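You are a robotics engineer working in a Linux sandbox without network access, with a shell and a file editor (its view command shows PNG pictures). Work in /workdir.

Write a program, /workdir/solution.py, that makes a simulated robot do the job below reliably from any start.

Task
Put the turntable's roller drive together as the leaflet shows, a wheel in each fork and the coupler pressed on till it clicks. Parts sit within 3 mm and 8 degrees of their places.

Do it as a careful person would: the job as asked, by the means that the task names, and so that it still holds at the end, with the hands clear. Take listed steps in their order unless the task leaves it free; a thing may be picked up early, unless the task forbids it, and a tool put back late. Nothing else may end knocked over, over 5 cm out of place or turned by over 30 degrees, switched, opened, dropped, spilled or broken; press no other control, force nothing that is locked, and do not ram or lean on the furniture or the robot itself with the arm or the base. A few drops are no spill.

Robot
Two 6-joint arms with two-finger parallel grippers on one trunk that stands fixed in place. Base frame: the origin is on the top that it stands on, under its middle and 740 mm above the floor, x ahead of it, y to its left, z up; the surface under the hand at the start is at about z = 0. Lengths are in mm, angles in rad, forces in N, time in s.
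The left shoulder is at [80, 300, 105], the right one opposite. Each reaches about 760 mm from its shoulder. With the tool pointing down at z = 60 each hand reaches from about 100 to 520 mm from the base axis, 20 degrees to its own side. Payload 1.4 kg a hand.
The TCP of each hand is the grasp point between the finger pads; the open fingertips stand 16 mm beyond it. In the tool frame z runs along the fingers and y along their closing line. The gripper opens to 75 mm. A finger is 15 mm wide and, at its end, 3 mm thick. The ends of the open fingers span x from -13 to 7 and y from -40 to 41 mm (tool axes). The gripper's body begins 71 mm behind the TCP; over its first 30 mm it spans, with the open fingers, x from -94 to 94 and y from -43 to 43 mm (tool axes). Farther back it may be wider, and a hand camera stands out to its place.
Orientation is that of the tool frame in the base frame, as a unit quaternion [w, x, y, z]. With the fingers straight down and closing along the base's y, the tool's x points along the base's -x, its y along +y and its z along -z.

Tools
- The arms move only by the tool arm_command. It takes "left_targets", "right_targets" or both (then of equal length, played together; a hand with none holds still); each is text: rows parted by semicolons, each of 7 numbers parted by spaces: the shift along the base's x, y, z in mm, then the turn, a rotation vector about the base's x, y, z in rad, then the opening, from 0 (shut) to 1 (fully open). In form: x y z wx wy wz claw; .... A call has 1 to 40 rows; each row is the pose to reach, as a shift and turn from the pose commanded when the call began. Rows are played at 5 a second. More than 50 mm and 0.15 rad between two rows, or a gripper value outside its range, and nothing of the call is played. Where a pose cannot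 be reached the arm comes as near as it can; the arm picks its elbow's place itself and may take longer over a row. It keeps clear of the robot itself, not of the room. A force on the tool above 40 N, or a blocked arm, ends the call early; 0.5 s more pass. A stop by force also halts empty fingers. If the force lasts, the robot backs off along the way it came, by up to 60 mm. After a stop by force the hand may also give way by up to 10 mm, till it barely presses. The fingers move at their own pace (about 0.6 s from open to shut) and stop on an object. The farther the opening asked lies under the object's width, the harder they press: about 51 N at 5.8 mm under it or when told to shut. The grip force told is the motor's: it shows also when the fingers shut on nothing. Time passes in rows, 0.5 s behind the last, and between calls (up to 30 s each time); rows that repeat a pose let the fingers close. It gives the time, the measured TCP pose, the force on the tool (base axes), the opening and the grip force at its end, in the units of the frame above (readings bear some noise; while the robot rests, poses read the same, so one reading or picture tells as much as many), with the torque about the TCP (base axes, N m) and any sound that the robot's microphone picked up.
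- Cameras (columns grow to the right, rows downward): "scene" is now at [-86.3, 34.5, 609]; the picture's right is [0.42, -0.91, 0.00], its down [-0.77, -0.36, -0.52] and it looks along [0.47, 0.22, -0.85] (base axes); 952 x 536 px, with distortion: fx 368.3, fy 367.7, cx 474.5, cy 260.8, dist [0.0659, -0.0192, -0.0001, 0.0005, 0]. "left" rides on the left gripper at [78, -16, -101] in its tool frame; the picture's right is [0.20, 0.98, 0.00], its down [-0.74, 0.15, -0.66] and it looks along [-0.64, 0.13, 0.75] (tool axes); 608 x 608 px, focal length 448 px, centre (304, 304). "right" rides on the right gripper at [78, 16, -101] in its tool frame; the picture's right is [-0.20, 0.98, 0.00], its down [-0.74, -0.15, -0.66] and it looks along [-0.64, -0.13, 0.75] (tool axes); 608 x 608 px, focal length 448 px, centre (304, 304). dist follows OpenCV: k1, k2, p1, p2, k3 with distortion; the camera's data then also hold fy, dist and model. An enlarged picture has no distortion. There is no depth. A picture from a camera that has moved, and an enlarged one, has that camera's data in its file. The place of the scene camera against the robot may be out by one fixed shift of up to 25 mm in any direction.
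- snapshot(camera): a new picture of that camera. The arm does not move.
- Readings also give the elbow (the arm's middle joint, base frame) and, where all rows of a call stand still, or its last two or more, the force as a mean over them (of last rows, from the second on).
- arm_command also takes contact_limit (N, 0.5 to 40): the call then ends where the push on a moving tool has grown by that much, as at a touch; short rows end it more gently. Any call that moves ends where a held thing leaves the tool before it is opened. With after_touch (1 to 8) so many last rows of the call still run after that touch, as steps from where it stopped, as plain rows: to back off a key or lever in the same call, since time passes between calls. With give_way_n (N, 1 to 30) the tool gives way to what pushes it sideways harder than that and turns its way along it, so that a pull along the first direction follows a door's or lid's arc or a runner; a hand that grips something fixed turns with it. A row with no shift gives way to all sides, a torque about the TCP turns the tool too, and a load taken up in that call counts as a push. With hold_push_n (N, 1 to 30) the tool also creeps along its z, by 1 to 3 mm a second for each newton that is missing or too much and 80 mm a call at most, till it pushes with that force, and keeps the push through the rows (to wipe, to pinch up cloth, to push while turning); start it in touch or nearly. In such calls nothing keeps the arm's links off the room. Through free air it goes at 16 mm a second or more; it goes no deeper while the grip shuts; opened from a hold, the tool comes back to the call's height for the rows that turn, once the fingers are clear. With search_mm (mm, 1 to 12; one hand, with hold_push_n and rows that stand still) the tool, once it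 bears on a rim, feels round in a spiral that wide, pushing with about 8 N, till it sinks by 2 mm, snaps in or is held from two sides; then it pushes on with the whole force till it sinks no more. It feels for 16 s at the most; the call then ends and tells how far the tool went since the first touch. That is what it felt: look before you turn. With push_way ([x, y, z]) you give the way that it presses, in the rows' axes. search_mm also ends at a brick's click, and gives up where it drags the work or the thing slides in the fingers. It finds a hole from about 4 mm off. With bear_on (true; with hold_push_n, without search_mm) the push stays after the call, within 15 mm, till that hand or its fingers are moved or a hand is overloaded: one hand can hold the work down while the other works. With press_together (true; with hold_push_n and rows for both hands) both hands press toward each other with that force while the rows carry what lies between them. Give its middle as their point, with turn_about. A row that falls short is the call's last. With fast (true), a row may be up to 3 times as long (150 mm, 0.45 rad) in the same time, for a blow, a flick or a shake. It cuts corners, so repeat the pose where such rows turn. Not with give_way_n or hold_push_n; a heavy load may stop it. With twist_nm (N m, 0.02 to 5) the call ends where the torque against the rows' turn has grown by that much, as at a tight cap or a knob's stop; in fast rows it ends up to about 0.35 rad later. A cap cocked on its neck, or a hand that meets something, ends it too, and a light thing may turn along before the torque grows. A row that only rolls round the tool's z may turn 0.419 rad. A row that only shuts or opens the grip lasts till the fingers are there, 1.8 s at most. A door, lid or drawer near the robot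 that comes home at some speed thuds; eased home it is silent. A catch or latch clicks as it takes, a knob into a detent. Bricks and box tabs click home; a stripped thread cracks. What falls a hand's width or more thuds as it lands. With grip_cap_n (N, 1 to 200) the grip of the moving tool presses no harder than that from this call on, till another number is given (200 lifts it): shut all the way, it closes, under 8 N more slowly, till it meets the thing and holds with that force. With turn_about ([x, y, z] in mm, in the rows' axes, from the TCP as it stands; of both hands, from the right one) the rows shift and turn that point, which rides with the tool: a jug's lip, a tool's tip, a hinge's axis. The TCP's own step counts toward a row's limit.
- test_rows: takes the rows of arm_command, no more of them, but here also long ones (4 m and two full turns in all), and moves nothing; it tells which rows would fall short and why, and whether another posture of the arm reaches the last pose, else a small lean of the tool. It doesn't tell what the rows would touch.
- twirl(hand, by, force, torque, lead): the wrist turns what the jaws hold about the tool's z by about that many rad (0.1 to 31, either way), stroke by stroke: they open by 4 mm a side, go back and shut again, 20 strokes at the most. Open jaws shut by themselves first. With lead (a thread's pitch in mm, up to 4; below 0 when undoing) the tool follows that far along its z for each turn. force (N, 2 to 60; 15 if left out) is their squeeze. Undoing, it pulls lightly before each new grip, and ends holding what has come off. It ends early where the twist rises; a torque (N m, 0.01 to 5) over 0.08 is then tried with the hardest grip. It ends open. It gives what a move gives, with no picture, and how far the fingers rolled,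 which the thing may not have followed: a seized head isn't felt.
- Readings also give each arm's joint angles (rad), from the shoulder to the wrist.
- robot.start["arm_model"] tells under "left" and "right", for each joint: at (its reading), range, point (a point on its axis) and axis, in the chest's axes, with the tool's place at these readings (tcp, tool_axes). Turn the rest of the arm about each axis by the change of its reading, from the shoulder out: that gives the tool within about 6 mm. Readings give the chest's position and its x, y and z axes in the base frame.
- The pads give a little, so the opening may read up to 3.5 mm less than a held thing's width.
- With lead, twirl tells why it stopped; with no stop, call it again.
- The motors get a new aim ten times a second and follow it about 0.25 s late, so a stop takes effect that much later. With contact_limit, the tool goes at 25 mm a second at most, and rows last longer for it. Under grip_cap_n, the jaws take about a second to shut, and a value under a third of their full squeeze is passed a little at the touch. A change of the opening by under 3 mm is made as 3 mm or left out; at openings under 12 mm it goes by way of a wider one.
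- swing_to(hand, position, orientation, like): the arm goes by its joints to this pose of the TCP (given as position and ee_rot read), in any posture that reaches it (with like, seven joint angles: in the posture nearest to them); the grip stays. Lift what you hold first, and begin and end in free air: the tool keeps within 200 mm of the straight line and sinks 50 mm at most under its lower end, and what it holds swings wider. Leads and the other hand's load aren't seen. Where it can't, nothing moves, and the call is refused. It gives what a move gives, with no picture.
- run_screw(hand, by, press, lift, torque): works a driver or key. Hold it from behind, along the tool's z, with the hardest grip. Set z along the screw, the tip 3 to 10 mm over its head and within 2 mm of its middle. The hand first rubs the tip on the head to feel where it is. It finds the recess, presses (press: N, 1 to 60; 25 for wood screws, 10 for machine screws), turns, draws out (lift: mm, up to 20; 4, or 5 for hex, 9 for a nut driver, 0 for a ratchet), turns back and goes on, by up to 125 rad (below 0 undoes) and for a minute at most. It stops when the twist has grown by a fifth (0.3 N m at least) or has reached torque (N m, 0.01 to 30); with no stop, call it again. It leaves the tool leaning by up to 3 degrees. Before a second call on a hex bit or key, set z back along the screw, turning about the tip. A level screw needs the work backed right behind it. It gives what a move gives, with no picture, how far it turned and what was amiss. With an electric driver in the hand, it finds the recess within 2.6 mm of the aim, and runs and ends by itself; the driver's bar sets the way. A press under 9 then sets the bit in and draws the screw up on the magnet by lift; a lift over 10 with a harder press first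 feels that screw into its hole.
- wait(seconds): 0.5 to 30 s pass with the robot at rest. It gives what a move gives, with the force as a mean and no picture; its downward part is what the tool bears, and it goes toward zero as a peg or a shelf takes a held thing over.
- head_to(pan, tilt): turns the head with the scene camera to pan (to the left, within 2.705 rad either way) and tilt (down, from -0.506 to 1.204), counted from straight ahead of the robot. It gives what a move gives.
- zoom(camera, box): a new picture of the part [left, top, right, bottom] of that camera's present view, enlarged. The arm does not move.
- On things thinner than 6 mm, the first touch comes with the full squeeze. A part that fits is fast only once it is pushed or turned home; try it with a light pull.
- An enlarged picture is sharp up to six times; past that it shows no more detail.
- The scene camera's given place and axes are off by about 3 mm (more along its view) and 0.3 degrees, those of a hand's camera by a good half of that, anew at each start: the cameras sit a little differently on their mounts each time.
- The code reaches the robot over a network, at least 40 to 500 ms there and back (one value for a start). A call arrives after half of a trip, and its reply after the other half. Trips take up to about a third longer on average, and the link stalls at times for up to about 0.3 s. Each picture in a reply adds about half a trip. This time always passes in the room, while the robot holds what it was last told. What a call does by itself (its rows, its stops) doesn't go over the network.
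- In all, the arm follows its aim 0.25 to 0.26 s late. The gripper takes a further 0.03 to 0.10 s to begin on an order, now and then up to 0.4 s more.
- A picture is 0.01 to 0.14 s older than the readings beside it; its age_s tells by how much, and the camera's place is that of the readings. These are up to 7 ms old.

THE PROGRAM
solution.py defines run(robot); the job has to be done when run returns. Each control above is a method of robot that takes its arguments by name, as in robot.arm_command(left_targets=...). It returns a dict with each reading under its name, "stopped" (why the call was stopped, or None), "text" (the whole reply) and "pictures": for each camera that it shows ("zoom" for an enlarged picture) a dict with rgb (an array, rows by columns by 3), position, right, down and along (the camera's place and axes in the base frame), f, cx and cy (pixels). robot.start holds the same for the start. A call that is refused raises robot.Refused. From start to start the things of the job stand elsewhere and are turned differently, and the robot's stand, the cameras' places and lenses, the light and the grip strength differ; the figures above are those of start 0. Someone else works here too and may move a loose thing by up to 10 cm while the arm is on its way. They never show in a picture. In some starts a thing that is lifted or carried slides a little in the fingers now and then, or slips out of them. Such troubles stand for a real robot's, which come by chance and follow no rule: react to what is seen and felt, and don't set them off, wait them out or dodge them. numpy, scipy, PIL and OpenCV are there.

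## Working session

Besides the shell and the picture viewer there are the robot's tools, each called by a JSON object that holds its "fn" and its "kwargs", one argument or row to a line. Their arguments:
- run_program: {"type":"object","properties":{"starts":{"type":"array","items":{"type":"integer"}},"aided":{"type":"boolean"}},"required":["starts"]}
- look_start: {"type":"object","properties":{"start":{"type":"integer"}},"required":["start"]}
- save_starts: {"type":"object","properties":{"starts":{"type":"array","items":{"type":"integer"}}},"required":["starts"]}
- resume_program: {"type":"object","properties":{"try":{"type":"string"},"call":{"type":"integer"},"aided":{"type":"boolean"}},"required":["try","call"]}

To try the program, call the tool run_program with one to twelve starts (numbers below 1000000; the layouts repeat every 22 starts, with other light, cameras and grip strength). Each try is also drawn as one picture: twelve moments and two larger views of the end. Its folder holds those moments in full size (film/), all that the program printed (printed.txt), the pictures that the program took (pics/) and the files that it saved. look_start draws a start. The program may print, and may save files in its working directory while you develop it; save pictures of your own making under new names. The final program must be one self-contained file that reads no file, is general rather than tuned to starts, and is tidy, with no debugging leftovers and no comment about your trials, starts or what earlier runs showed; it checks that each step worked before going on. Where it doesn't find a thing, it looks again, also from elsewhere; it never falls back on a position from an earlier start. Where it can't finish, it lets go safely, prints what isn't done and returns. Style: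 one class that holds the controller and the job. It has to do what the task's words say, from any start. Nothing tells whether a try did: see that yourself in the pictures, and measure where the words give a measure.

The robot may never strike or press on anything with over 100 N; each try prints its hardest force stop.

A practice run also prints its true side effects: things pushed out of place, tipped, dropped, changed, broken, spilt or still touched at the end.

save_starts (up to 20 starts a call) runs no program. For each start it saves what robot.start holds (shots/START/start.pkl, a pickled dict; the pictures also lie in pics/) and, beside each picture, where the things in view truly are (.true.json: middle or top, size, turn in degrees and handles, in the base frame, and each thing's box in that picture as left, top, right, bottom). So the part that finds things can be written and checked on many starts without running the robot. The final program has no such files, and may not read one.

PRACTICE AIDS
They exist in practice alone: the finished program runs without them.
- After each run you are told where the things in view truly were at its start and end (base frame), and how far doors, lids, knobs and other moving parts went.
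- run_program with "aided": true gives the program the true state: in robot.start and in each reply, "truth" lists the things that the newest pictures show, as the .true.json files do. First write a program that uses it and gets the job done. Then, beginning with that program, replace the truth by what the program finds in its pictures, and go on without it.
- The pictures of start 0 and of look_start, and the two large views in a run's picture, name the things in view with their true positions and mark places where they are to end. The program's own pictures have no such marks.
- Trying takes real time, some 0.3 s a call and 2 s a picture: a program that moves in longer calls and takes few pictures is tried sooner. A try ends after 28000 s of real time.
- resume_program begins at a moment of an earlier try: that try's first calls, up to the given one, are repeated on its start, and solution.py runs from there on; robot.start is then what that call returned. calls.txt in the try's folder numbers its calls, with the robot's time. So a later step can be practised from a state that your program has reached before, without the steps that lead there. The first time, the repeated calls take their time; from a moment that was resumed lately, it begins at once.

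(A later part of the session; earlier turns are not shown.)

View /workdir/dev/a.png

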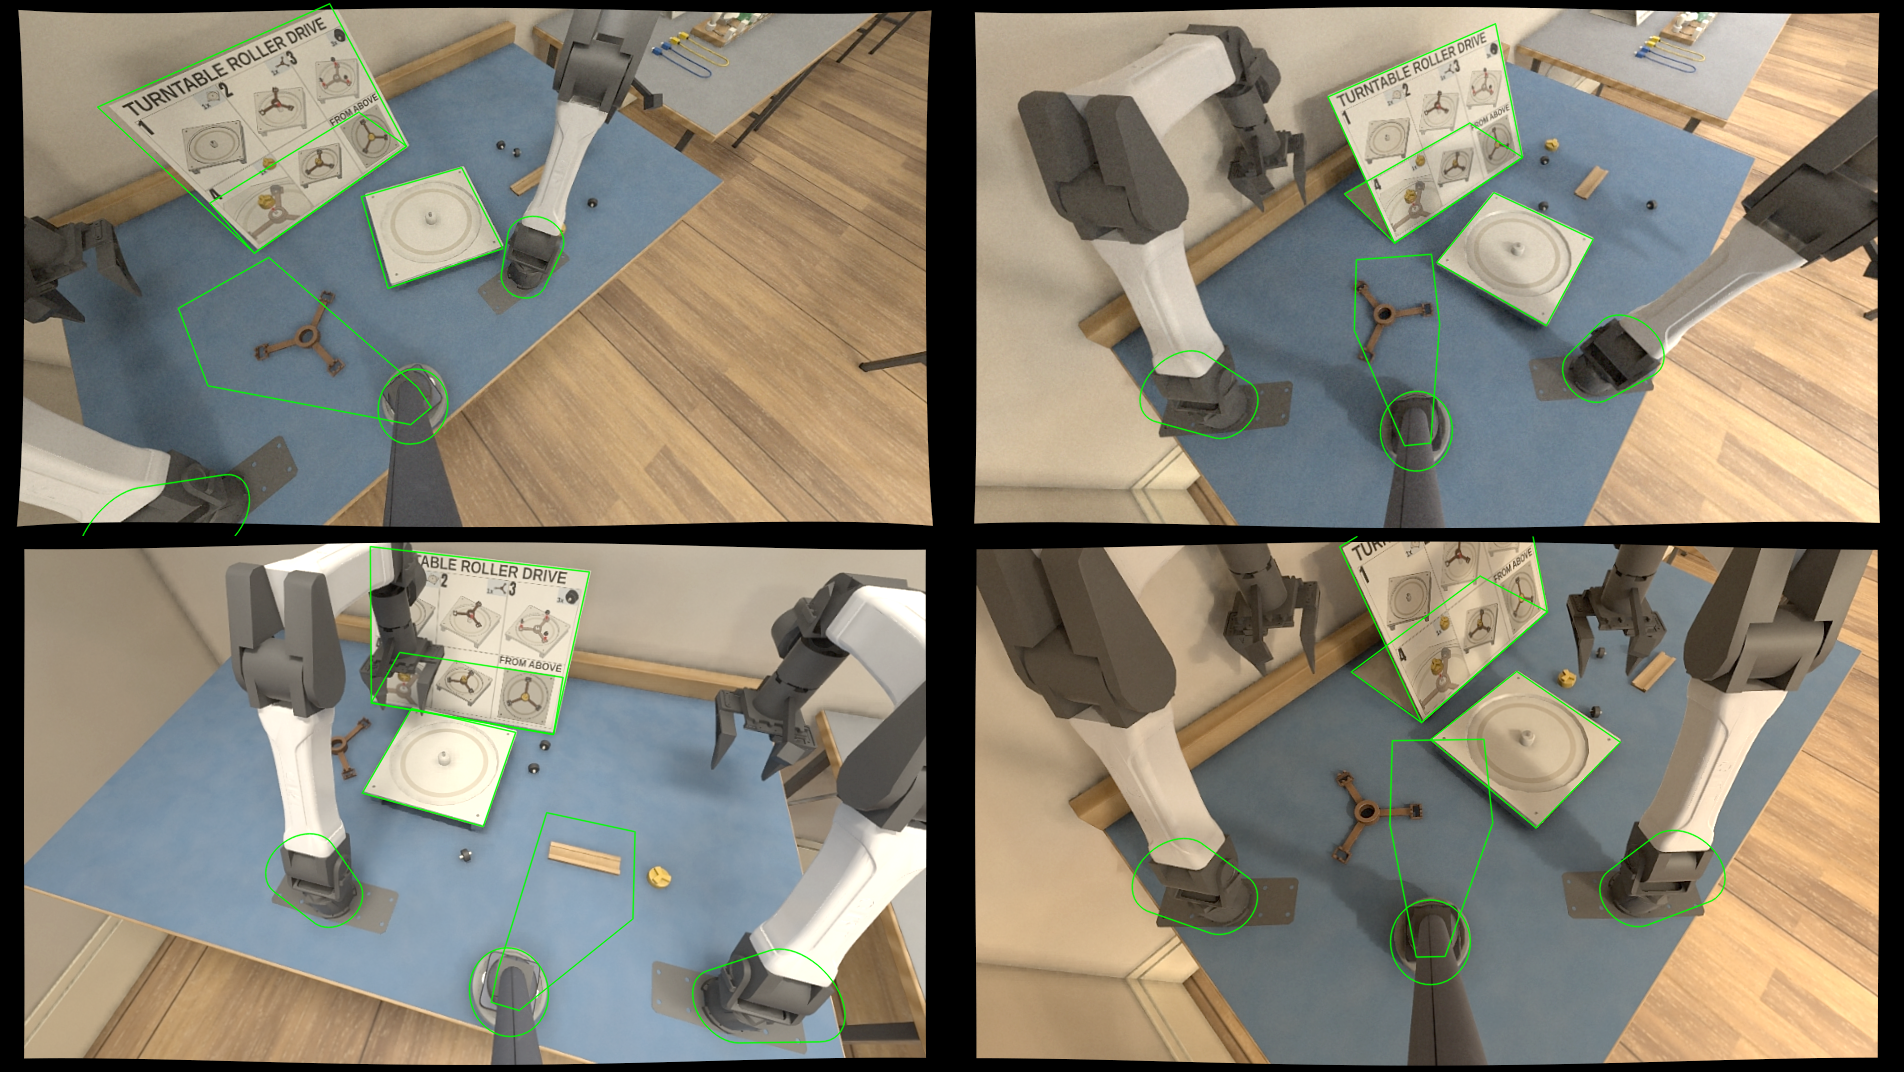

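```bash
cd /workdir; ls; ls dev runs; cat dev/vis.py dev/kin.py
```

```text
dev
pics
runs
shots
solution.py
start0
dev:
__pycache__
a.png
b.png
col.py
fing.py
fric.py
geo.py
geo2.py
geo3.py
kin.py
lib0.py
ring3.pkl
scn.py
sheet0.png
sheet1.png
shift.py
tab.py
vis.py
w.png

runs:
002_start1
004_start1
005_start1
006_start3
007_start3
008_start3
008_start4
008_start5
008_start7
import numpy as np, cv2
from scipy.spatial.transform import Rotation
def turn(v): return Rotation.from_rotvec(np.asarray(v,float)).as_matrix()
def turn_of(m): return Rotation.from_matrix(m).as_rotvec()
def pose(rot=None, at=(0,0,0)):
    T=np.eye(4)
    if rot is not None: T[:3,:3]=rot
    T[:3,3]=at; return T
def carry(T,X): return np.asarray(X,float)@T[:3,:3].T+T[:3,3]
def box(x0,x1,y0,y1,z0,z1): return np.array([[x,y,z] for x in(x0,x1) for y in(y0,y1) for z in(z0,z1)],float)
def lathe(profile,n=48):
    a=np.arange(n)*2*np.pi/n
    return np.vstack([np.c_[r*np.cos(a),r*np.sin(a),np.full(n,z)] for r,z in profile])
def ramp(x,a,b): return np.clip((x-a)/(b-a),0,1)
class View:
    def __init__(s,pic,white=None):
        u,_,vt=np.linalg.svd(np.array([pic['right'],pic['down'],pic['along']])); s.axes=u@vt
        s.eye=np.array(pic['position'],float); s.f=pic['f']; s.mid=np.array([pic['cx'],pic['cy']])-0.5
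        s.raw=pic['rgb']; s.rgb=cv2.GaussianBlur(pic['rgb'].astype(np.float32),(0,0),0.8)
        L=np.log(s.rgb+4); s.warm=L[...,0]-L[...,2]; s.green=L[...,1]-(L[...,0]+L[...,2])/2; s.lum=L.mean(2)
        if white is None: white=np.median(s.warm[540:600,150:500]),np.median(s.green[540:600,150:500])
        s.white=white; s.warm-=white[0]; s.green-=white[1]; s.h,s.w=s.warm.shape
        s.blocked=np.zeros((s.h,s.w),np.uint8)
    def project(s,X):
        c=(np.atleast_2d(X)-s.eye)@s.axes.T
        return c[:,:2]/np.maximum(c[:,2:],1)*s.f+s.mid
    def rays(s,uv):
        n=(np.atleast_2d(uv)-s.mid)/s.f
        return np.c_[n,np.ones(len(n))]@s.axes
    def on_level(s,uv,z):
        r=s.rays(uv); return s.eye+r*((z-s.eye[2])/r[:,2:])
def sample(img,uv):
    if uv.size==0: return np.zeros(uv.shape[:-1]+img.shape[2:],img.dtype)
    grid=uv.astype(np.float32).reshape(len(uv),-1,2)
    return cv2.remap(img,grid,None,cv2.INTER_LINEAR,borderMode=cv2.BORDER_REPLICATE).reshape(uv.shape[:-1]+img.shape[2:])
def outline(view,solids,T,step=4):
    mask=np.zeros((view.h,view.w),np.uint8); ia,ib,tt,nn=[],[],[],[]; o=0
    for V in solids:
        uv=view.project(carry(T,V)); k=cv2.convexHull(uv.astype(np.float32),returnPoints=False)[:,0]
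        cv2.fillConvexPoly(mask,np.round(np.clip(uv[k],-3e4,3e4)*16).astype(np.int32),1,shift=4)
        k2=np.roll(k,-1); e=uv[k2]-uv[k]; l=np.linalg.norm(e,axis=1)+1e-9; c=np.r_[0,np.cumsum(l)]
        s=np.arange(step/2,c[-1],step); j=np.searchsorted(c,s)-1
        ia.append(o+k[j]); ib.append(o+k2[j]); tt.append((s-c[j])/l[j]); nn.append(np.c_[e[j,1],-e[j,0]]/l[j,None]); o+=len(V)
    ia,ib,tt,nn=[np.concatenate(x) for x in(ia,ib,tt,nn)]
    V=np.vstack(solids); P=V[ia]*(1-tt[:,None])+V[ib]*tt[:,None]; uv=view.project(carry(T,P))
    ok=(uv[:,0]>3)&(uv[:,0]<view.w-4)&(uv[:,1]>3)&(uv[:,1]<view.h-4)
    P,uv,nn,ia,ib,tt=[x[ok] for x in(P,uv,nn,ia,ib,tt)]; ok=ok[ok]
    for d in(2,4): ok&=sample(mask,uv+d*nn)==0
    ok&=sample(view.blocked,uv)==0
    return P[ok],uv[ok],nn[ok],(ia[ok],ib[ok],tt[ok])
def edges(view,like,uv,nn,reach):
    w=3; t=np.arange(-reach-w-1,reach+w+2.0); path=uv[:,None]+t[None,:,None]*nn[:,None]
    p=sample(like,path); c=np.c_[np.zeros(len(p)),np.cumsum(p,1)]
    j=np.arange(w+1,len(t)-w-1)
    score=((c[:,j]-c[:,j-w])-(c[:,j+w+1]-c[:,j+1]))/w
    b=np.argmax(score*np.exp(-.35*(t[j]/reach)**2),1); r=np.arange(len(p)); good=score[r,b]; d=t[j][b]
    for _ in range(2):
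        s=np.arange(-3,3.1,.5); col=sample(view.rgb,uv[:,None]+(d[:,None]+s)[...,None]*nn[:,None])
        jump=col[:,:2].mean(1)-col[:,-2:].mean(1)
        a=np.einsum('ijk,ik->ij',col-col[:,-2:].mean(1)[:,None],jump)/((jump**2).sum(1)[:,None]+1e-6)
        d=d+np.clip((np.clip(a,0,1).mean(1)-.5)*6.5,-1.5,1.5)
    return d,good
def likeness(v,kind):
    if kind=='guide': return ramp(v.warm,.2,.45)
    if kind=='coupler': return ramp(v.warm+2*v.green,.4,1.1)
    if kind=='wheel': return ramp(v.warm,-.42,-.2)
    if kind=='finger': return ramp(v.warm,-.42,-.2)
def draw(view,solids,T,img=None,k=1):
    if img is None: img=cv2.resize(np.clip((view.raw[...,::-1]/255.)**.7*300,0,255).astype('uint8'),None,fx=k,fy=k,interpolation=cv2.INTER_CUBIC)
    for V in solids:
        uv=(view.project(carry(T,V))+.5)*k-.5; h=cv2.convexHull(uv.astype(np.float32))
        cv2.polylines(img,[np.round(h*16).astype(np.int32)],True,(0,255,0),1,cv2.LINE_AA,4)
    return img
import sys; sys.path.insert(0,'dev')
from geo import *
from lib0 import q2R
class Kin:
    def __init__(s,start,h):
        m=start['arm_model'][h]; s.k=[0,1,3,4,5,6]
        s.at=np.array(m['at'])[s.k]; s.pt=np.array(m['point'])[s.k]+start['chest position']; s.ax=np.array(m['axis'])[s.k]; s.ax/=np.linalg.norm(s.ax,axis=1)[:,None]
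        u,_,vt=np.linalg.svd(np.array(m['tool_axes']).T); s.T0=pose(u@vt,np.array(m['tcp'])+start['chest position'])
    def fk(s,q,jac=False):
        T=np.eye(4); A=[];P=[]
        for a,p,d in zip(s.ax,s.pt,q-s.at):
            A.append(T[:3,:3]@a); P.append(carry(T,p)); R=turn(a*d); T=T@pose(R,p-R@p)
        T=T@s.T0
        if jac: A=np.array(A); return T,np.vstack([np.cross(A,T[:3,3]-np.array(P)).T,A.T])
        return T
    def ik(s,T,q):
        for _ in range(6):
            F,J=s.fk(q,True); q=q+np.linalg.solve(J,np.r_[T[:3,3]-F[:3,3],turn_of(T[:3,:3]@F[:3,:3].T)])
        return q
if __name__=='__main__':
    st=pickle.load(open('shots/3/start.pkl','rb')); K=Kin(st,'left')
    D=pickle.load(open('dev/ring3.pkl','rb'))
    Hs=[np.linalg.inv(pose(q2R(r['left_ee_rot']),r['left_position']))@C for r,C,T in D]
    H=pose(Rotation.from_matrix([h[:3,:3] for h in Hs]).mean().as_matrix(),np.mean([h[:3,3] for h in Hs],0)); np.set_printoptions(precision=4); print(H); np.set_printoptions(precision=2)
    Q=[];O=[]
    for r,C,T in D:
        q0=np.array(r['left_joint angles'])[K.k]; q=K.ik(C@np.linalg.inv(H),q0); Q.append(q); O.append(np.linalg.inv(C)@T)
    print('ik-read',np.degrees(np.array(Q)-[np.array(r['left_joint angles'])[K.k] for r,_,_ in D]).std(0))
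    Q=np.array(Q); sg=np.zeros_like(Q)
    for i in range(1,len(Q)):
        sg[i]=np.clip(sg[i-1]+(Q[i]-Q[i-1])/np.radians(.2),-1,1)
    for back in(0,1):
        def res(x):
            o=[]
            for q,s,ob in zip(Q[5:],sg[5:],O[5:]):
                T=K.fk(q+np.radians(x[:6]+back*s*x[14:20]))@H@pose(turn(np.radians(x[6:9])),x[9:12])@ob
                o.append(np.r_[T[:3,3]-[315+x[12],259+x[13],35],np.degrees(T[:2,2])*3])
            return np.r_[np.ravel(o),x[:6]*.1,x[6:9]*2,x[9:12]*.3,x[12:14],x[14:]*.1]
        r=least_squares(res,np.zeros(20)); print(r.x); e=r.fun[:-20].reshape(-1,5); print('rms',e.std(0)/[1,1,1,3,3])
```

```bash
cd /workdir; cat dev/lib0.py dev/scn.py dev/geo2.py dev/geo3.py dev/fing.py dev/tab.py; cat solution.py
```

```text
import numpy as np, cv2, pickle, time, os
from scipy.spatial.transform import Rotation as Rot
def q2R(q): return Rot.from_quat([q[1],q[2],q[3],q[0]]).as_matrix()
DOWN=np.diag([-1.,1,-1])
def Rz(a): return Rot.from_rotvec([0,0,a]).as_matrix()
class Arm:
    def __init__(s,robot,h):
        s.r=robot; s.h=h; s.last=robot.start
        s.p=np.array(robot.start[h+'_position'],float); s.R=q2R(robot.start[h+'_ee_rot']); s.g=1.0
        s.log=[]
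    def pos(s): return np.array(s.last[s.h+'_position'])
    def rot(s): return q2R(s.last[s.h+'_ee_rot'])
    def go(s,p=None,R=None,g=None,step=30,hold=0,**kw):
        p=s.p if p is None else np.array(p,float); R=s.R if R is None else R; g=s.g if g is None else g
        d=p-s.p; w=Rot.from_matrix(R@s.R.T).as_rotvec()
        n=int(max(1,np.ceil(np.linalg.norm(d)/step),np.ceil(np.linalg.norm(w)/0.12)))
        rows=[list(d*k/n)+list(w*k/n)+[g] for k in list(range(1,n+1))+[n]*hold]
        txt='; '.join(' '.join('%.4f'%v for v in r) for r in rows)
        r=s.r.arm_command(**{s.h+'_targets':txt},**kw)
        s.p,s.R,s.g,s.last=p,R,g,r
        return r
    def show(s,tag=''):
        e=np.degrees(Rot.from_matrix(s.rot()@s.R.T).as_rotvec())
        print(tag,'t',s.last['time_s'],'cmd',s.p.round(1),'err',(s.pos()-s.p).round(1),'rot',e.round(1),'F',s.last[s.h+'_wrist_force'],'q',s.last[s.h+'_joint angles'],s.last['stopped'])
def proj(p,X):
    R=np.array([p['right'],p['down'],p['along']]); c=(np.atleast_2d(X)-p['position'])@R.T
    return c[:,:2]/c[:,2:]*p['f']+[p['cx'],p['cy']]
def zoom_at(robot,cam,full,X,half):
    u,v=proj(full,X)[0]
    u=np.clip(u,half,608-half); v=np.clip(v,half,608-half)
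    return robot.zoom(camera=cam,box=[int(u-half),int(v-half),int(u-half)+2*half,int(v-half)+2*half])['pictures']['zoom']
def Ry(a): return Rot.from_rotvec([0,a,0]).as_matrix()
def Rx(a): return Rot.from_rotvec([a,0,0]).as_matrix()
from kin import *
import json
def sceneview(p):
    K=np.array([[p['f'],0,p['cx']-.5],[0,p['fy'],p['cy']-.5],[0,0,1]]); N=K.copy(); N[1,1]=p['f']
    q=dict(p); q['rgb']=cv2.undistort(p['rgb'],K,np.array(p['dist']),None,N); return View(q,(0.2,0.03))
ims=[]
for s in(2,10,14,6):
    d=pickle.load(open(f'shots/{s}/start.pkl','rb')); v=sceneview(d['pictures']['scene']); t={x['name']:x for x in json.load(open(f'shots/{s}/pics/000_scene.true.json'))['things']}
    th=json.load(open(f'shots/{s}/pics/000_scene.true.json'))['things']; raw=d['pictures']['scene']
    K=np.array([[raw['f'],0,raw['cx']],[0,raw['fy'],raw['cy']],[0,0,1]]); N=K.copy(); N[1,1]=raw['f']
    ob=[(x['centre'],cv2.undistortPoints(np.array([[[(x['box'][0]+x['box'][2])/2,(x['box'][1]+x['box'][3])/2]]]),K,raw['dist'],None,N)[0,0]-.5) for x in th if x['name'] in('turntable wheel','drive coupler','wheel rest')]
    e0=v.eye.copy()
    def f(x):
        v.eye=e0+x; return np.r_[np.ravel([v.project(X)[0]-uv for X,uv in ob]),x*.02]
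    f(least_squares(f,np.zeros(3)).x)
    TT=lambda x,o=0:pose(turn([0,0,np.radians(x['yaw']+o)]),x['centre'][:2]+[0])
    im=draw(v,[box(-115,115,-115,115,35,35)],TT(t['turntable plinth']))
    draw(v,[np.array([[x,y,z] for y in(-210,210) for x,z in((-96,0),(56,263))]),box(-96,96,-210,210,0,1)],TT(t['leaflet'],90),im)
    draw(v,[lathe([(55,0),(55,15)]),box(-20,20,-20,20,0,450),lathe([(45,0),(45,140)])+[60,300,0],lathe([(45,0),(45,140)])+[60,-300,0]],np.eye(4),im)
    ims.append(im)
cv2.imwrite('dev/a.png',np.vstack([np.hstack(ims[:2]),np.hstack(ims[2:])]))
from geo import *
def bbox(x0,x1,y0,y1,z0,z1,b=.35):
    y0,y1=sorted((y0,y1))
    return np.vstack([box(x0,x1,y0+b,y1-b,z0+b,z1-b),box(x0+b,x1-b,y0,y1,z0+b,z1-b),box(x0+b,x1-b,y0+b,y1-b,z0,z1)])
def guide(p):
    s=[lathe([(p['hub'],0),(p['hub'],p['hh']-.5),(p['hub']-.5,p['hh'])])]
    a=[bbox(18,p['i0']+1,-p['aw'],p['aw'],p['z0'],p['ah'])]
    for x0,x1 in((p['i0'],p['i0']+p['t']),(p['R']-p['t'],p['R'])):
        a.append(bbox(x0,x1,-p['bw'],p['bw'],p['z0'],p['bh']))
        for g in(1,-1):
            a.append(np.array([[x,g*y,z] for x in(x0,x1) for y,z in((p['s0'],p['bh']-1),(p['s0'],p['z1']),(p['s1'],p['z2']),(p['s2'],p['z2']),(p['s2'],p['bh']-1))]))
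    for g in(1,-1): a.append(bbox(p['i0'],p['R'],g*p['e0'],g*p['e1'],p['z0'],p['eh']))
    return s+[v@turn([0,0,k*2*np.pi/3]).T for k in range(3) for v in a]
par={'hub': 20, 'hh': 16,'z0':2, 'aw': 6, 'ah': 7, 'i0': 70.5, 't': 3.2, 'R': 89.5, 'bw': 10.5, 'bh': 8, 's0': 2.67, 's1': 4.18, 's2': 6.9, 'z1': 12.3, 'z2': 15, 'e0': 10.6, 'e1': 13.5, 'eh': 5}
G=load('runs/006_start3','guide')+load('runs/007_start3','fork')
poses=[pose(turn(np.radians([0,-2,1]))@turn([0,0,np.radians(71)]),[265.5,555,3]) for g in G]
for i in(9,10,11): poses[i][:3,3]=[264.7,550.5,0]
_,poses=joint_fit([g[:1] for g in G],poses,guide,par,[],'guide',[16,12,8,6,4])
par,poses=joint_fit(G,poses,guide,par,[k for k in par if k!='R'],'guide',[6,5,4,3,3,2,2],1)
for T in poses: print(T[:3,3],np.degrees(turn_of(T[:3,:3]@turn([0,0,-np.radians(71)]))))
def wheel(p):
    c=turn([0,np.pi/2,0])
    return [lathe([(p['r']-p['c'],-p['w']),(p['r'],p['c']-p['w']),(p['r'],p['w']-p['c']),(p['r']-p['c'],p['w'])])@c.T,lathe([(p['a']-.3,-p['l']),(p['a'],.3-p['l']),(p['a'],p['l']-.3),(p['a']-.3,p['l'])],16)@c.T]
def blob(v,kind,X,z):
    m=(likeness(v,kind)>.5).astype('uint8'); n,lab,st,ce=cv2.connectedComponentsWithStats(m); k=1+np.argmax(st[1:,4]); return v.on_level(ce[k],z)[0]
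G=load('runs/006_start3','wheel'); G=[g[1:] for g in G]
par=dict(r=11,w=5,c=.8,a=2.2,l=10.5)
poses=[pose(turn([0,0,np.radians(-4)]),blob(g[0],'wheel',0,13)) for g in G]
_,poses=joint_fit(G,poses,wheel,par,[],'wheel',[10,8,6,4])
par,poses=joint_fit(G,poses,wheel,par,['w','c','a','l'],'wheel',[4,3,2,2])
for T in poses: print(T[:3,3],T[:3,0])
ims=[draw(g[-1],wheel(par),T) for g,T in zip(G,poses)]
def coupler(p):
    l=np.array([[x,g*y,z] for x,y in((0,p['y0']),(p['x1']-.8,p['y1']),(p['x1'],p['y1']-.8)) for g in(1,-1) for z in(p['h']-1,p['H']-.4)]+[[x,g*y,p['H']] for x,y in((0,p['y0']-.4),(p['x1']-.6,p['y1']-.6)) for g in(1,-1)])
    return [lathe([(p['r']-.3,0),(p['r'],.3),(p['r'],p['h']-.3),(p['r']-.3,p['h'])])]+[l@turn([0,0,k*2*np.pi/3]).T for k in range(3)]
G=load('runs/006_start3','coupler')+[g[:1] for g in load('runs/006_start3','fingers 44')]; G=[g[-1:] for g in G[:3]]
par=dict(r=17,h=12,H=18,y0=2.5,y1=5.5,x1=16)
for a0 in(-101,):
    poses=[pose(turn([0,0,np.radians(a0+90)]),blob(g[0],'coupler',0,11)-[0,0,9]) for g in G]
    _,poses=joint_fit(G,poses,coupler,par,[],'coupler',[10,8,6,4])
par,poses=joint_fit(G,poses,coupler,par,['h','y1','x1','H'],'coupler',[4,3,2,2])
for T in poses: print(T[:3,3],T[:3,2])
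ims+=[draw(g[-1],coupler(par),T) for g,T in zip(G,poses)]
cv2.imwrite('dev/a.png',cv2.resize(np.vstack([np.hstack(ims[:3]),np.hstack(ims[3:])]),None,fx=.7,fy=.7,interpolation=cv2.INTER_AREA))
from geo import *
def blob(v,kind,X,z):
    m=(likeness(v,kind)>.5).astype('uint8'); n,lab,st,ce=cv2.connectedComponentsWithStats(m); k=1+np.argmax(st[1:,4]); return v.on_level(ce[k],z)[0]
def coupler(p):
    l=np.array([[x,g*y,z] for x,y in((0,p['y0']),(p['x1']-.8,p['y1']),(p['x1'],p['y1']-.8)) for g in(1,-1) for z in(p['h']-1,p['H']-.4)]+[[x,g*y,p['H']] for x,y in((0,p['y0']-.4),(p['x1']-.6,p['y1']-.6)) for g in(1,-1)])
    return [lathe([(p['r']-.3,0),(p['r'],.3),(p['r'],p['h']-.3),(p['r']-.3,p['h'])])]+[l@turn([0,0,k*2*np.pi/3]).T for k in range(3)]
G=[g[-1:] for g in load('runs/006_start3','coupler')]
par=dict(r=17,h=12,H=18,y0=2.5,y1=5.3,x1=15.5)
poses=[pose(turn([0,0,np.radians(-101)]),blob(g[0],'coupler',0,11)-[0,0,9]) for g in G]
_,poses=joint_fit(G,poses,coupler,par,[],'coupler',[10,8,6,4])
par,poses=joint_fit(G,poses,coupler,par,['h','y1','x1'],'coupler',[4,3,2,2])
for T in poses: print(T[:3,3],T[:3,2])
ims=[]
# ring
def ring_edges(v,T,r,sgn,reach):
    a=np.arange(180)*2*np.pi/180; P=np.c_[np.cos(a),np.sin(a),0*a]
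    uv=v.project(carry(T,P*r)); tg=np.roll(uv,-1,0)-np.roll(uv,1,0); n=np.c_[tg[:,1],-tg[:,0]]; n/=np.linalg.norm(n,axis=1)[:,None]
    n*=np.sign(((v.project(carry(T,P*(r+sgn)))-uv)*n).sum(1))[:,None]
    ok=(uv>4).all(1)&(uv<603).all(1)
    w=cv2.GaussianBlur(v.warm,(0,0),.7); like=(w-.6*v.lum)/.2
    d,g=edges(v,like,uv[ok],n[ok],reach); q=uv[ok]+d[:,None]*n[ok]
    bright=(sample(v.lum,q+4*n[ok])>4.5)&(sample(v.lum,q-3*n[ok])>4.3)
    k=(g>.4)&(g<1.6)&bright
    return P[ok][k],q[k],n[ok][k]
G=load('runs/006_start3','plinth')+load('runs/007_start3','plinth')+load('runs/007_start3','hyst')
v=G[0][0]; cv2.imwrite('dev/w.png',np.clip(v.warm*600+100,0,255).astype('uint8'))
poses=[]; rr=[75,85]
for g in G:
    v=g[0]; w=cv2.GaussianBlur(np.clip(v.warm-.6*v.lum-cv2.GaussianBlur(v.warm-.6*v.lum,(0,0),15),-.1,.1)*(v.lum>4.3)*(v.warm<.35),(0,0),3); a=np.arange(90)*2*np.pi/90; P=np.c_[80*np.cos(a),80*np.sin(a),0*a]
    C=np.array([[315+dx,259+dy,z] for dx in range(-14,15,2) for dy in range(-14,15,2) for z in range(20,46,2)],float)
    sc=sample(w.astype('float32'),v.project((C[:,None]+P).reshape(-1,3)).reshape(len(C),-1,2)).sum(1)
    T=pose(None,C[np.argmax(sc)]); poses.append(T)
for it,reach in enumerate((12,9,6,4,3,3)):
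    ratios=[]
    for i,g in enumerate(G):
        v=g[0]; T=poses[i]; ob=[ring_edges(v,T,rr[0],-1,reach),ring_edges(v,T,rr[1],1,reach)]
        up=lambda x:pose(turn([x[0]/80,x[1]/80,0])@T[:3,:3],T[:3,3]+x[2:5])
        f=lambda x:np.concatenate([((v.project(carry(up(x),P*r))-q)*n).sum(1) for (P,q,n),r in zip(ob,(rr[0]-x[5],rr[1]+x[5]))]+[x*.2])
        r=least_squares(f,np.zeros(6),loss='cauchy',f_scale=max(.6,reach/4)); poses[i]=up(r.x); ratios.append(r.x[5]); v.res=np.median(np.abs(r.fun)),len(r.fun)
    m=np.median(ratios); rr=[rr[0]-m,rr[1]+m]
print(rr)
for g,T in list(zip(G,poses)): print(T[:3,3],np.degrees(T[:2,2]),g[0].res)
pickle.dump([(g[0].read,pose(g[0].axes.T,g[0].eye),T) for g,T in zip(G,poses)],open('dev/ring3.pkl','wb'))
for i in(0,1,3):
    T=poses[i]; v=G[i][1]
    im=draw(v,[lathe([(12,0),(12,13),(10,16)]),lathe([(3.5,16),(3.5,23),(2.5,26)])],T); ims.append(im)
cv2.imwrite('dev/a.png',cv2.resize(np.hstack(ims),None,fx=.7,fy=.7,interpolation=cv2.INTER_AREA))
from geo import *
from lib0 import q2R
import vis,geo
H={'left':pose([[.2017,-.739,-.6428],[.9794,.1526,.1319],[.0006,-.6562,.7546]],[77.72,-16.34,-100.95])}
H['right']=np.diag([1,-1,1,1])@H['left']@np.diag([-1,1,1,1])
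hs=[]
for s in range(20):
    d=pickle.load(open(f'shots/{s}/start.pkl','rb')); v=View(d['pictures']['right']); hs.append(np.linalg.inv(pose(q2R(d['right_ee_rot']),d['right_position']))@pose(v.axes.T,v.eye))
H['right']=pose(Rotation.from_matrix([h[:3,:3] for h in hs]).mean().as_matrix(),np.mean([h[:3,3] for h in hs],0)); print(H['right'].round(4).tolist(),np.std([h[:3,3] for h in hs],0))
def toolview(v,h):
    C=pose(v.axes.T,v.eye); T=C@np.linalg.inv(H[h]); v.axes=H[h][:3,:3].T.copy(); v.eye=H[h][:3,3].copy(); return v
def finger(p,w):
    lv=[(p['zt'],p['xb0']+.8,p['xf0']-.7,p['t0']-.5,p['xo0']-.7),(p['zt']-1,p['xb0']-.8,p['xf0'],p['t0'],p['xo0']),(p['zk'],p['xb1'],p['xf1'],p['t1'],p['xo1']),(-45,p['xb2'],p['xf2'],p['t2'],p['xo2']),(-70,-65,13,p['t3'],p['xo3'])]
    L=[np.array([[xb,y,z],[xf,y,z],[xo,t,z],[xb*.6+xo*.1,t,z]]) for (z,xb,xf,t,xo),y in zip(lv,(p['y0'],p['y0'],p['y1'],p['y2'],p['y2']))]
    out=[]
    for g in(1,-1):
        for a in((0,1,2),(2,3),(3,4)): out.append((np.vstack([L[i] for i in a])+[0,w/2+p['gap'],0])*[1,g,1])
    return out
par=dict(zt=16,xb0=-4,xf0=7,t0=2.7,xo0=7,zk=-3,xb1=-20,xf1=8.5,y1=0,y2=0,y0=0,t1=6,xo1=7,xb2=-50,xf2=11,t2=28,xo2=5,t3=32,xo3=5,gap=0)
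V=[]
for g in load('runs/006_start3','fingers')+load('runs/006_start3','guide')[1:2]:
    for v in g[:2]: V.append((0,toolview(v,'left'),g[0].read['left_grip_width']))
for k,s in enumerate((0,1,3,4,5,7,8,9,11,12,13,14,15,16,17,18)):
    d=pickle.load(open(f'shots/{s}/start.pkl','rb')); V.append((k+1,toolview(View(d['pictures']['right']),'right'),d['right_grip_width']))
n=max(x[0] for x in V)+1; sh=np.zeros((n,6))
free=[k for k in par if k not in('zt','gap','xf0','xf1','xf2')]
def rho(z,m):
    t=1+z; o=np.array([2*(t**.5-1),t**-.5,-.5*t**-1.5]); o[0,-m:]=z[-m:]; o[1,-m:]=1; o[2,-m:]=0; return o
for it,reach in enumerate((12,10,8,5,4,3,3)):
    obs=[]; Ts=lambda sh:[pose(turn(a[3:]/300),a[:3]) for a in sh]; TT=Ts(sh)
    for i,v,w in V:
        v.blocked[:]=0
        if v.f<500: v.blocked[470:]=1
        P,uv,nn,ix=outline(v,finger(par,w),TT[i]); d,good=edges(v,likeness(v,'finger'),uv,nn,reach); k=good>.6
        obs.append((i,v,w,[a[k] for a in ix],(uv+d[:,None]*nn)[k],nn[k]))
    def upd(x): return {**par,**{k:par[k]+x[j] for j,k in enumerate(free)}},sh+x[len(free):].reshape(-1,6)
    def res(x):
        p,s=upd(x); TT=Ts(s); o=[]; c={}
        for i,v,w,(a,b,t),q,nn in obs:
            if w not in c: c[w]=np.vstack(finger(p,w))
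            X=c[w]; o.append(((v.project(carry(TT[i],X[a]*(1-t[:,None])+X[b]*t[:,None]))-q)*nn).sum(1))
        return np.concatenate(o+[x*.2,(s*[.5,.5,.5,3,3,3]).ravel(),s.mean(0)*60])
    r=least_squares(res,np.zeros(len(free)+6*n),loss=lambda z:rho(z,len(free)+12*n+6),f_scale=max(.5,reach/5),max_nfev=6); par,sh=upd(r.x)
print({k:round(float(v),2) for k,v in par.items()},np.median(abs(r.fun))); print(sh[:6],sh.std(0),sh.mean(0))
TT=Ts(sh); ims=[draw(V[j][1],finger(par,V[j][2]),TT[V[j][0]]) for j in(5,9,12)]
cv2.imwrite('dev/a.png',np.hstack(ims))
import json,pickle,numpy as np,cv2
ims=[]
for s in range(24):
    t=json.load(open(f'shots/{s}/pics/000_scene.true.json'))
    d=pickle.load(open(f'shots/{s}/start.pkl','rb'))
    print(s,'L',d['left_position'],'R',d['right_position'],'head',d['head pan, tilt'],'cam',d['pictures']['scene']['position'],d['pictures']['scene']['f'], d['pictures']['left']['f'])
    for th in t['things']:
        print('    ',th['name'],th['centre'],th['size'],th['yaw'],th['tilt'],th['foot_top_z'],'box' in th, {k:v for k,v in th.items() if k not in('name','centre','size','yaw','tilt','foot_top_z','box')} or '')
    im=cv2.imread(f'shots/{s}/pics/000_scene.png'); cv2.putText(im,str(s),(10,40),0,1.3,(0,255,255),3)
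    ims.append(cv2.resize(im,None,fx=.67,fy=.67,interpolation=cv2.INTER_AREA))
for k in range(2):
    cv2.imwrite(f'dev/sheet{k}.png',np.vstack([np.hstack(ims[k*12+r*3:k*12+r*3+3]) for r in range(4)]))
import sys,os
sys.path.insert(0,'/workdir/dev')
from lib0 import *
def run(robot):
    t0=time.time()
    a=Arm(robot,'left'); out=[]
    a.go(a.p+[-100,0,20])
    a.p=np.array([300,260,110.]); a.R=DOWN
    r=robot.swing_to(hand='left',position=list(a.p),orientation=[0,0,1,0]); print(r['text'][:200])
    rng=np.random.default_rng(0); c=a.p.copy()
    def rec(): out.append((a.p,a.R,{k:v for k,v in a.last.items() if k!='pictures'}))
    v=np.zeros(3); w=np.zeros(3)
    for k in range(90):
        if k%6==0: v=rng.normal(size=3)*2-(a.p-c)*.1; w=rng.normal(size=3)*.008-Rot.from_matrix(a.R@DOWN.T).as_rotvec()*.1
        a.go(a.p+v,Rot.from_rotvec(w).as_matrix()@a.R,hold=0 if k<45 else 2); rec()
    print(robot.test_rows(left_targets='0 0 200 0 0 0 1; 0 -260 0 0 0 0 1; -290 -260 0 0 0 0 1')['text'])
    pickle.dump((robot.start['arm_model'],out),open('out.pkl','wb')); print(t0,time.time())
```

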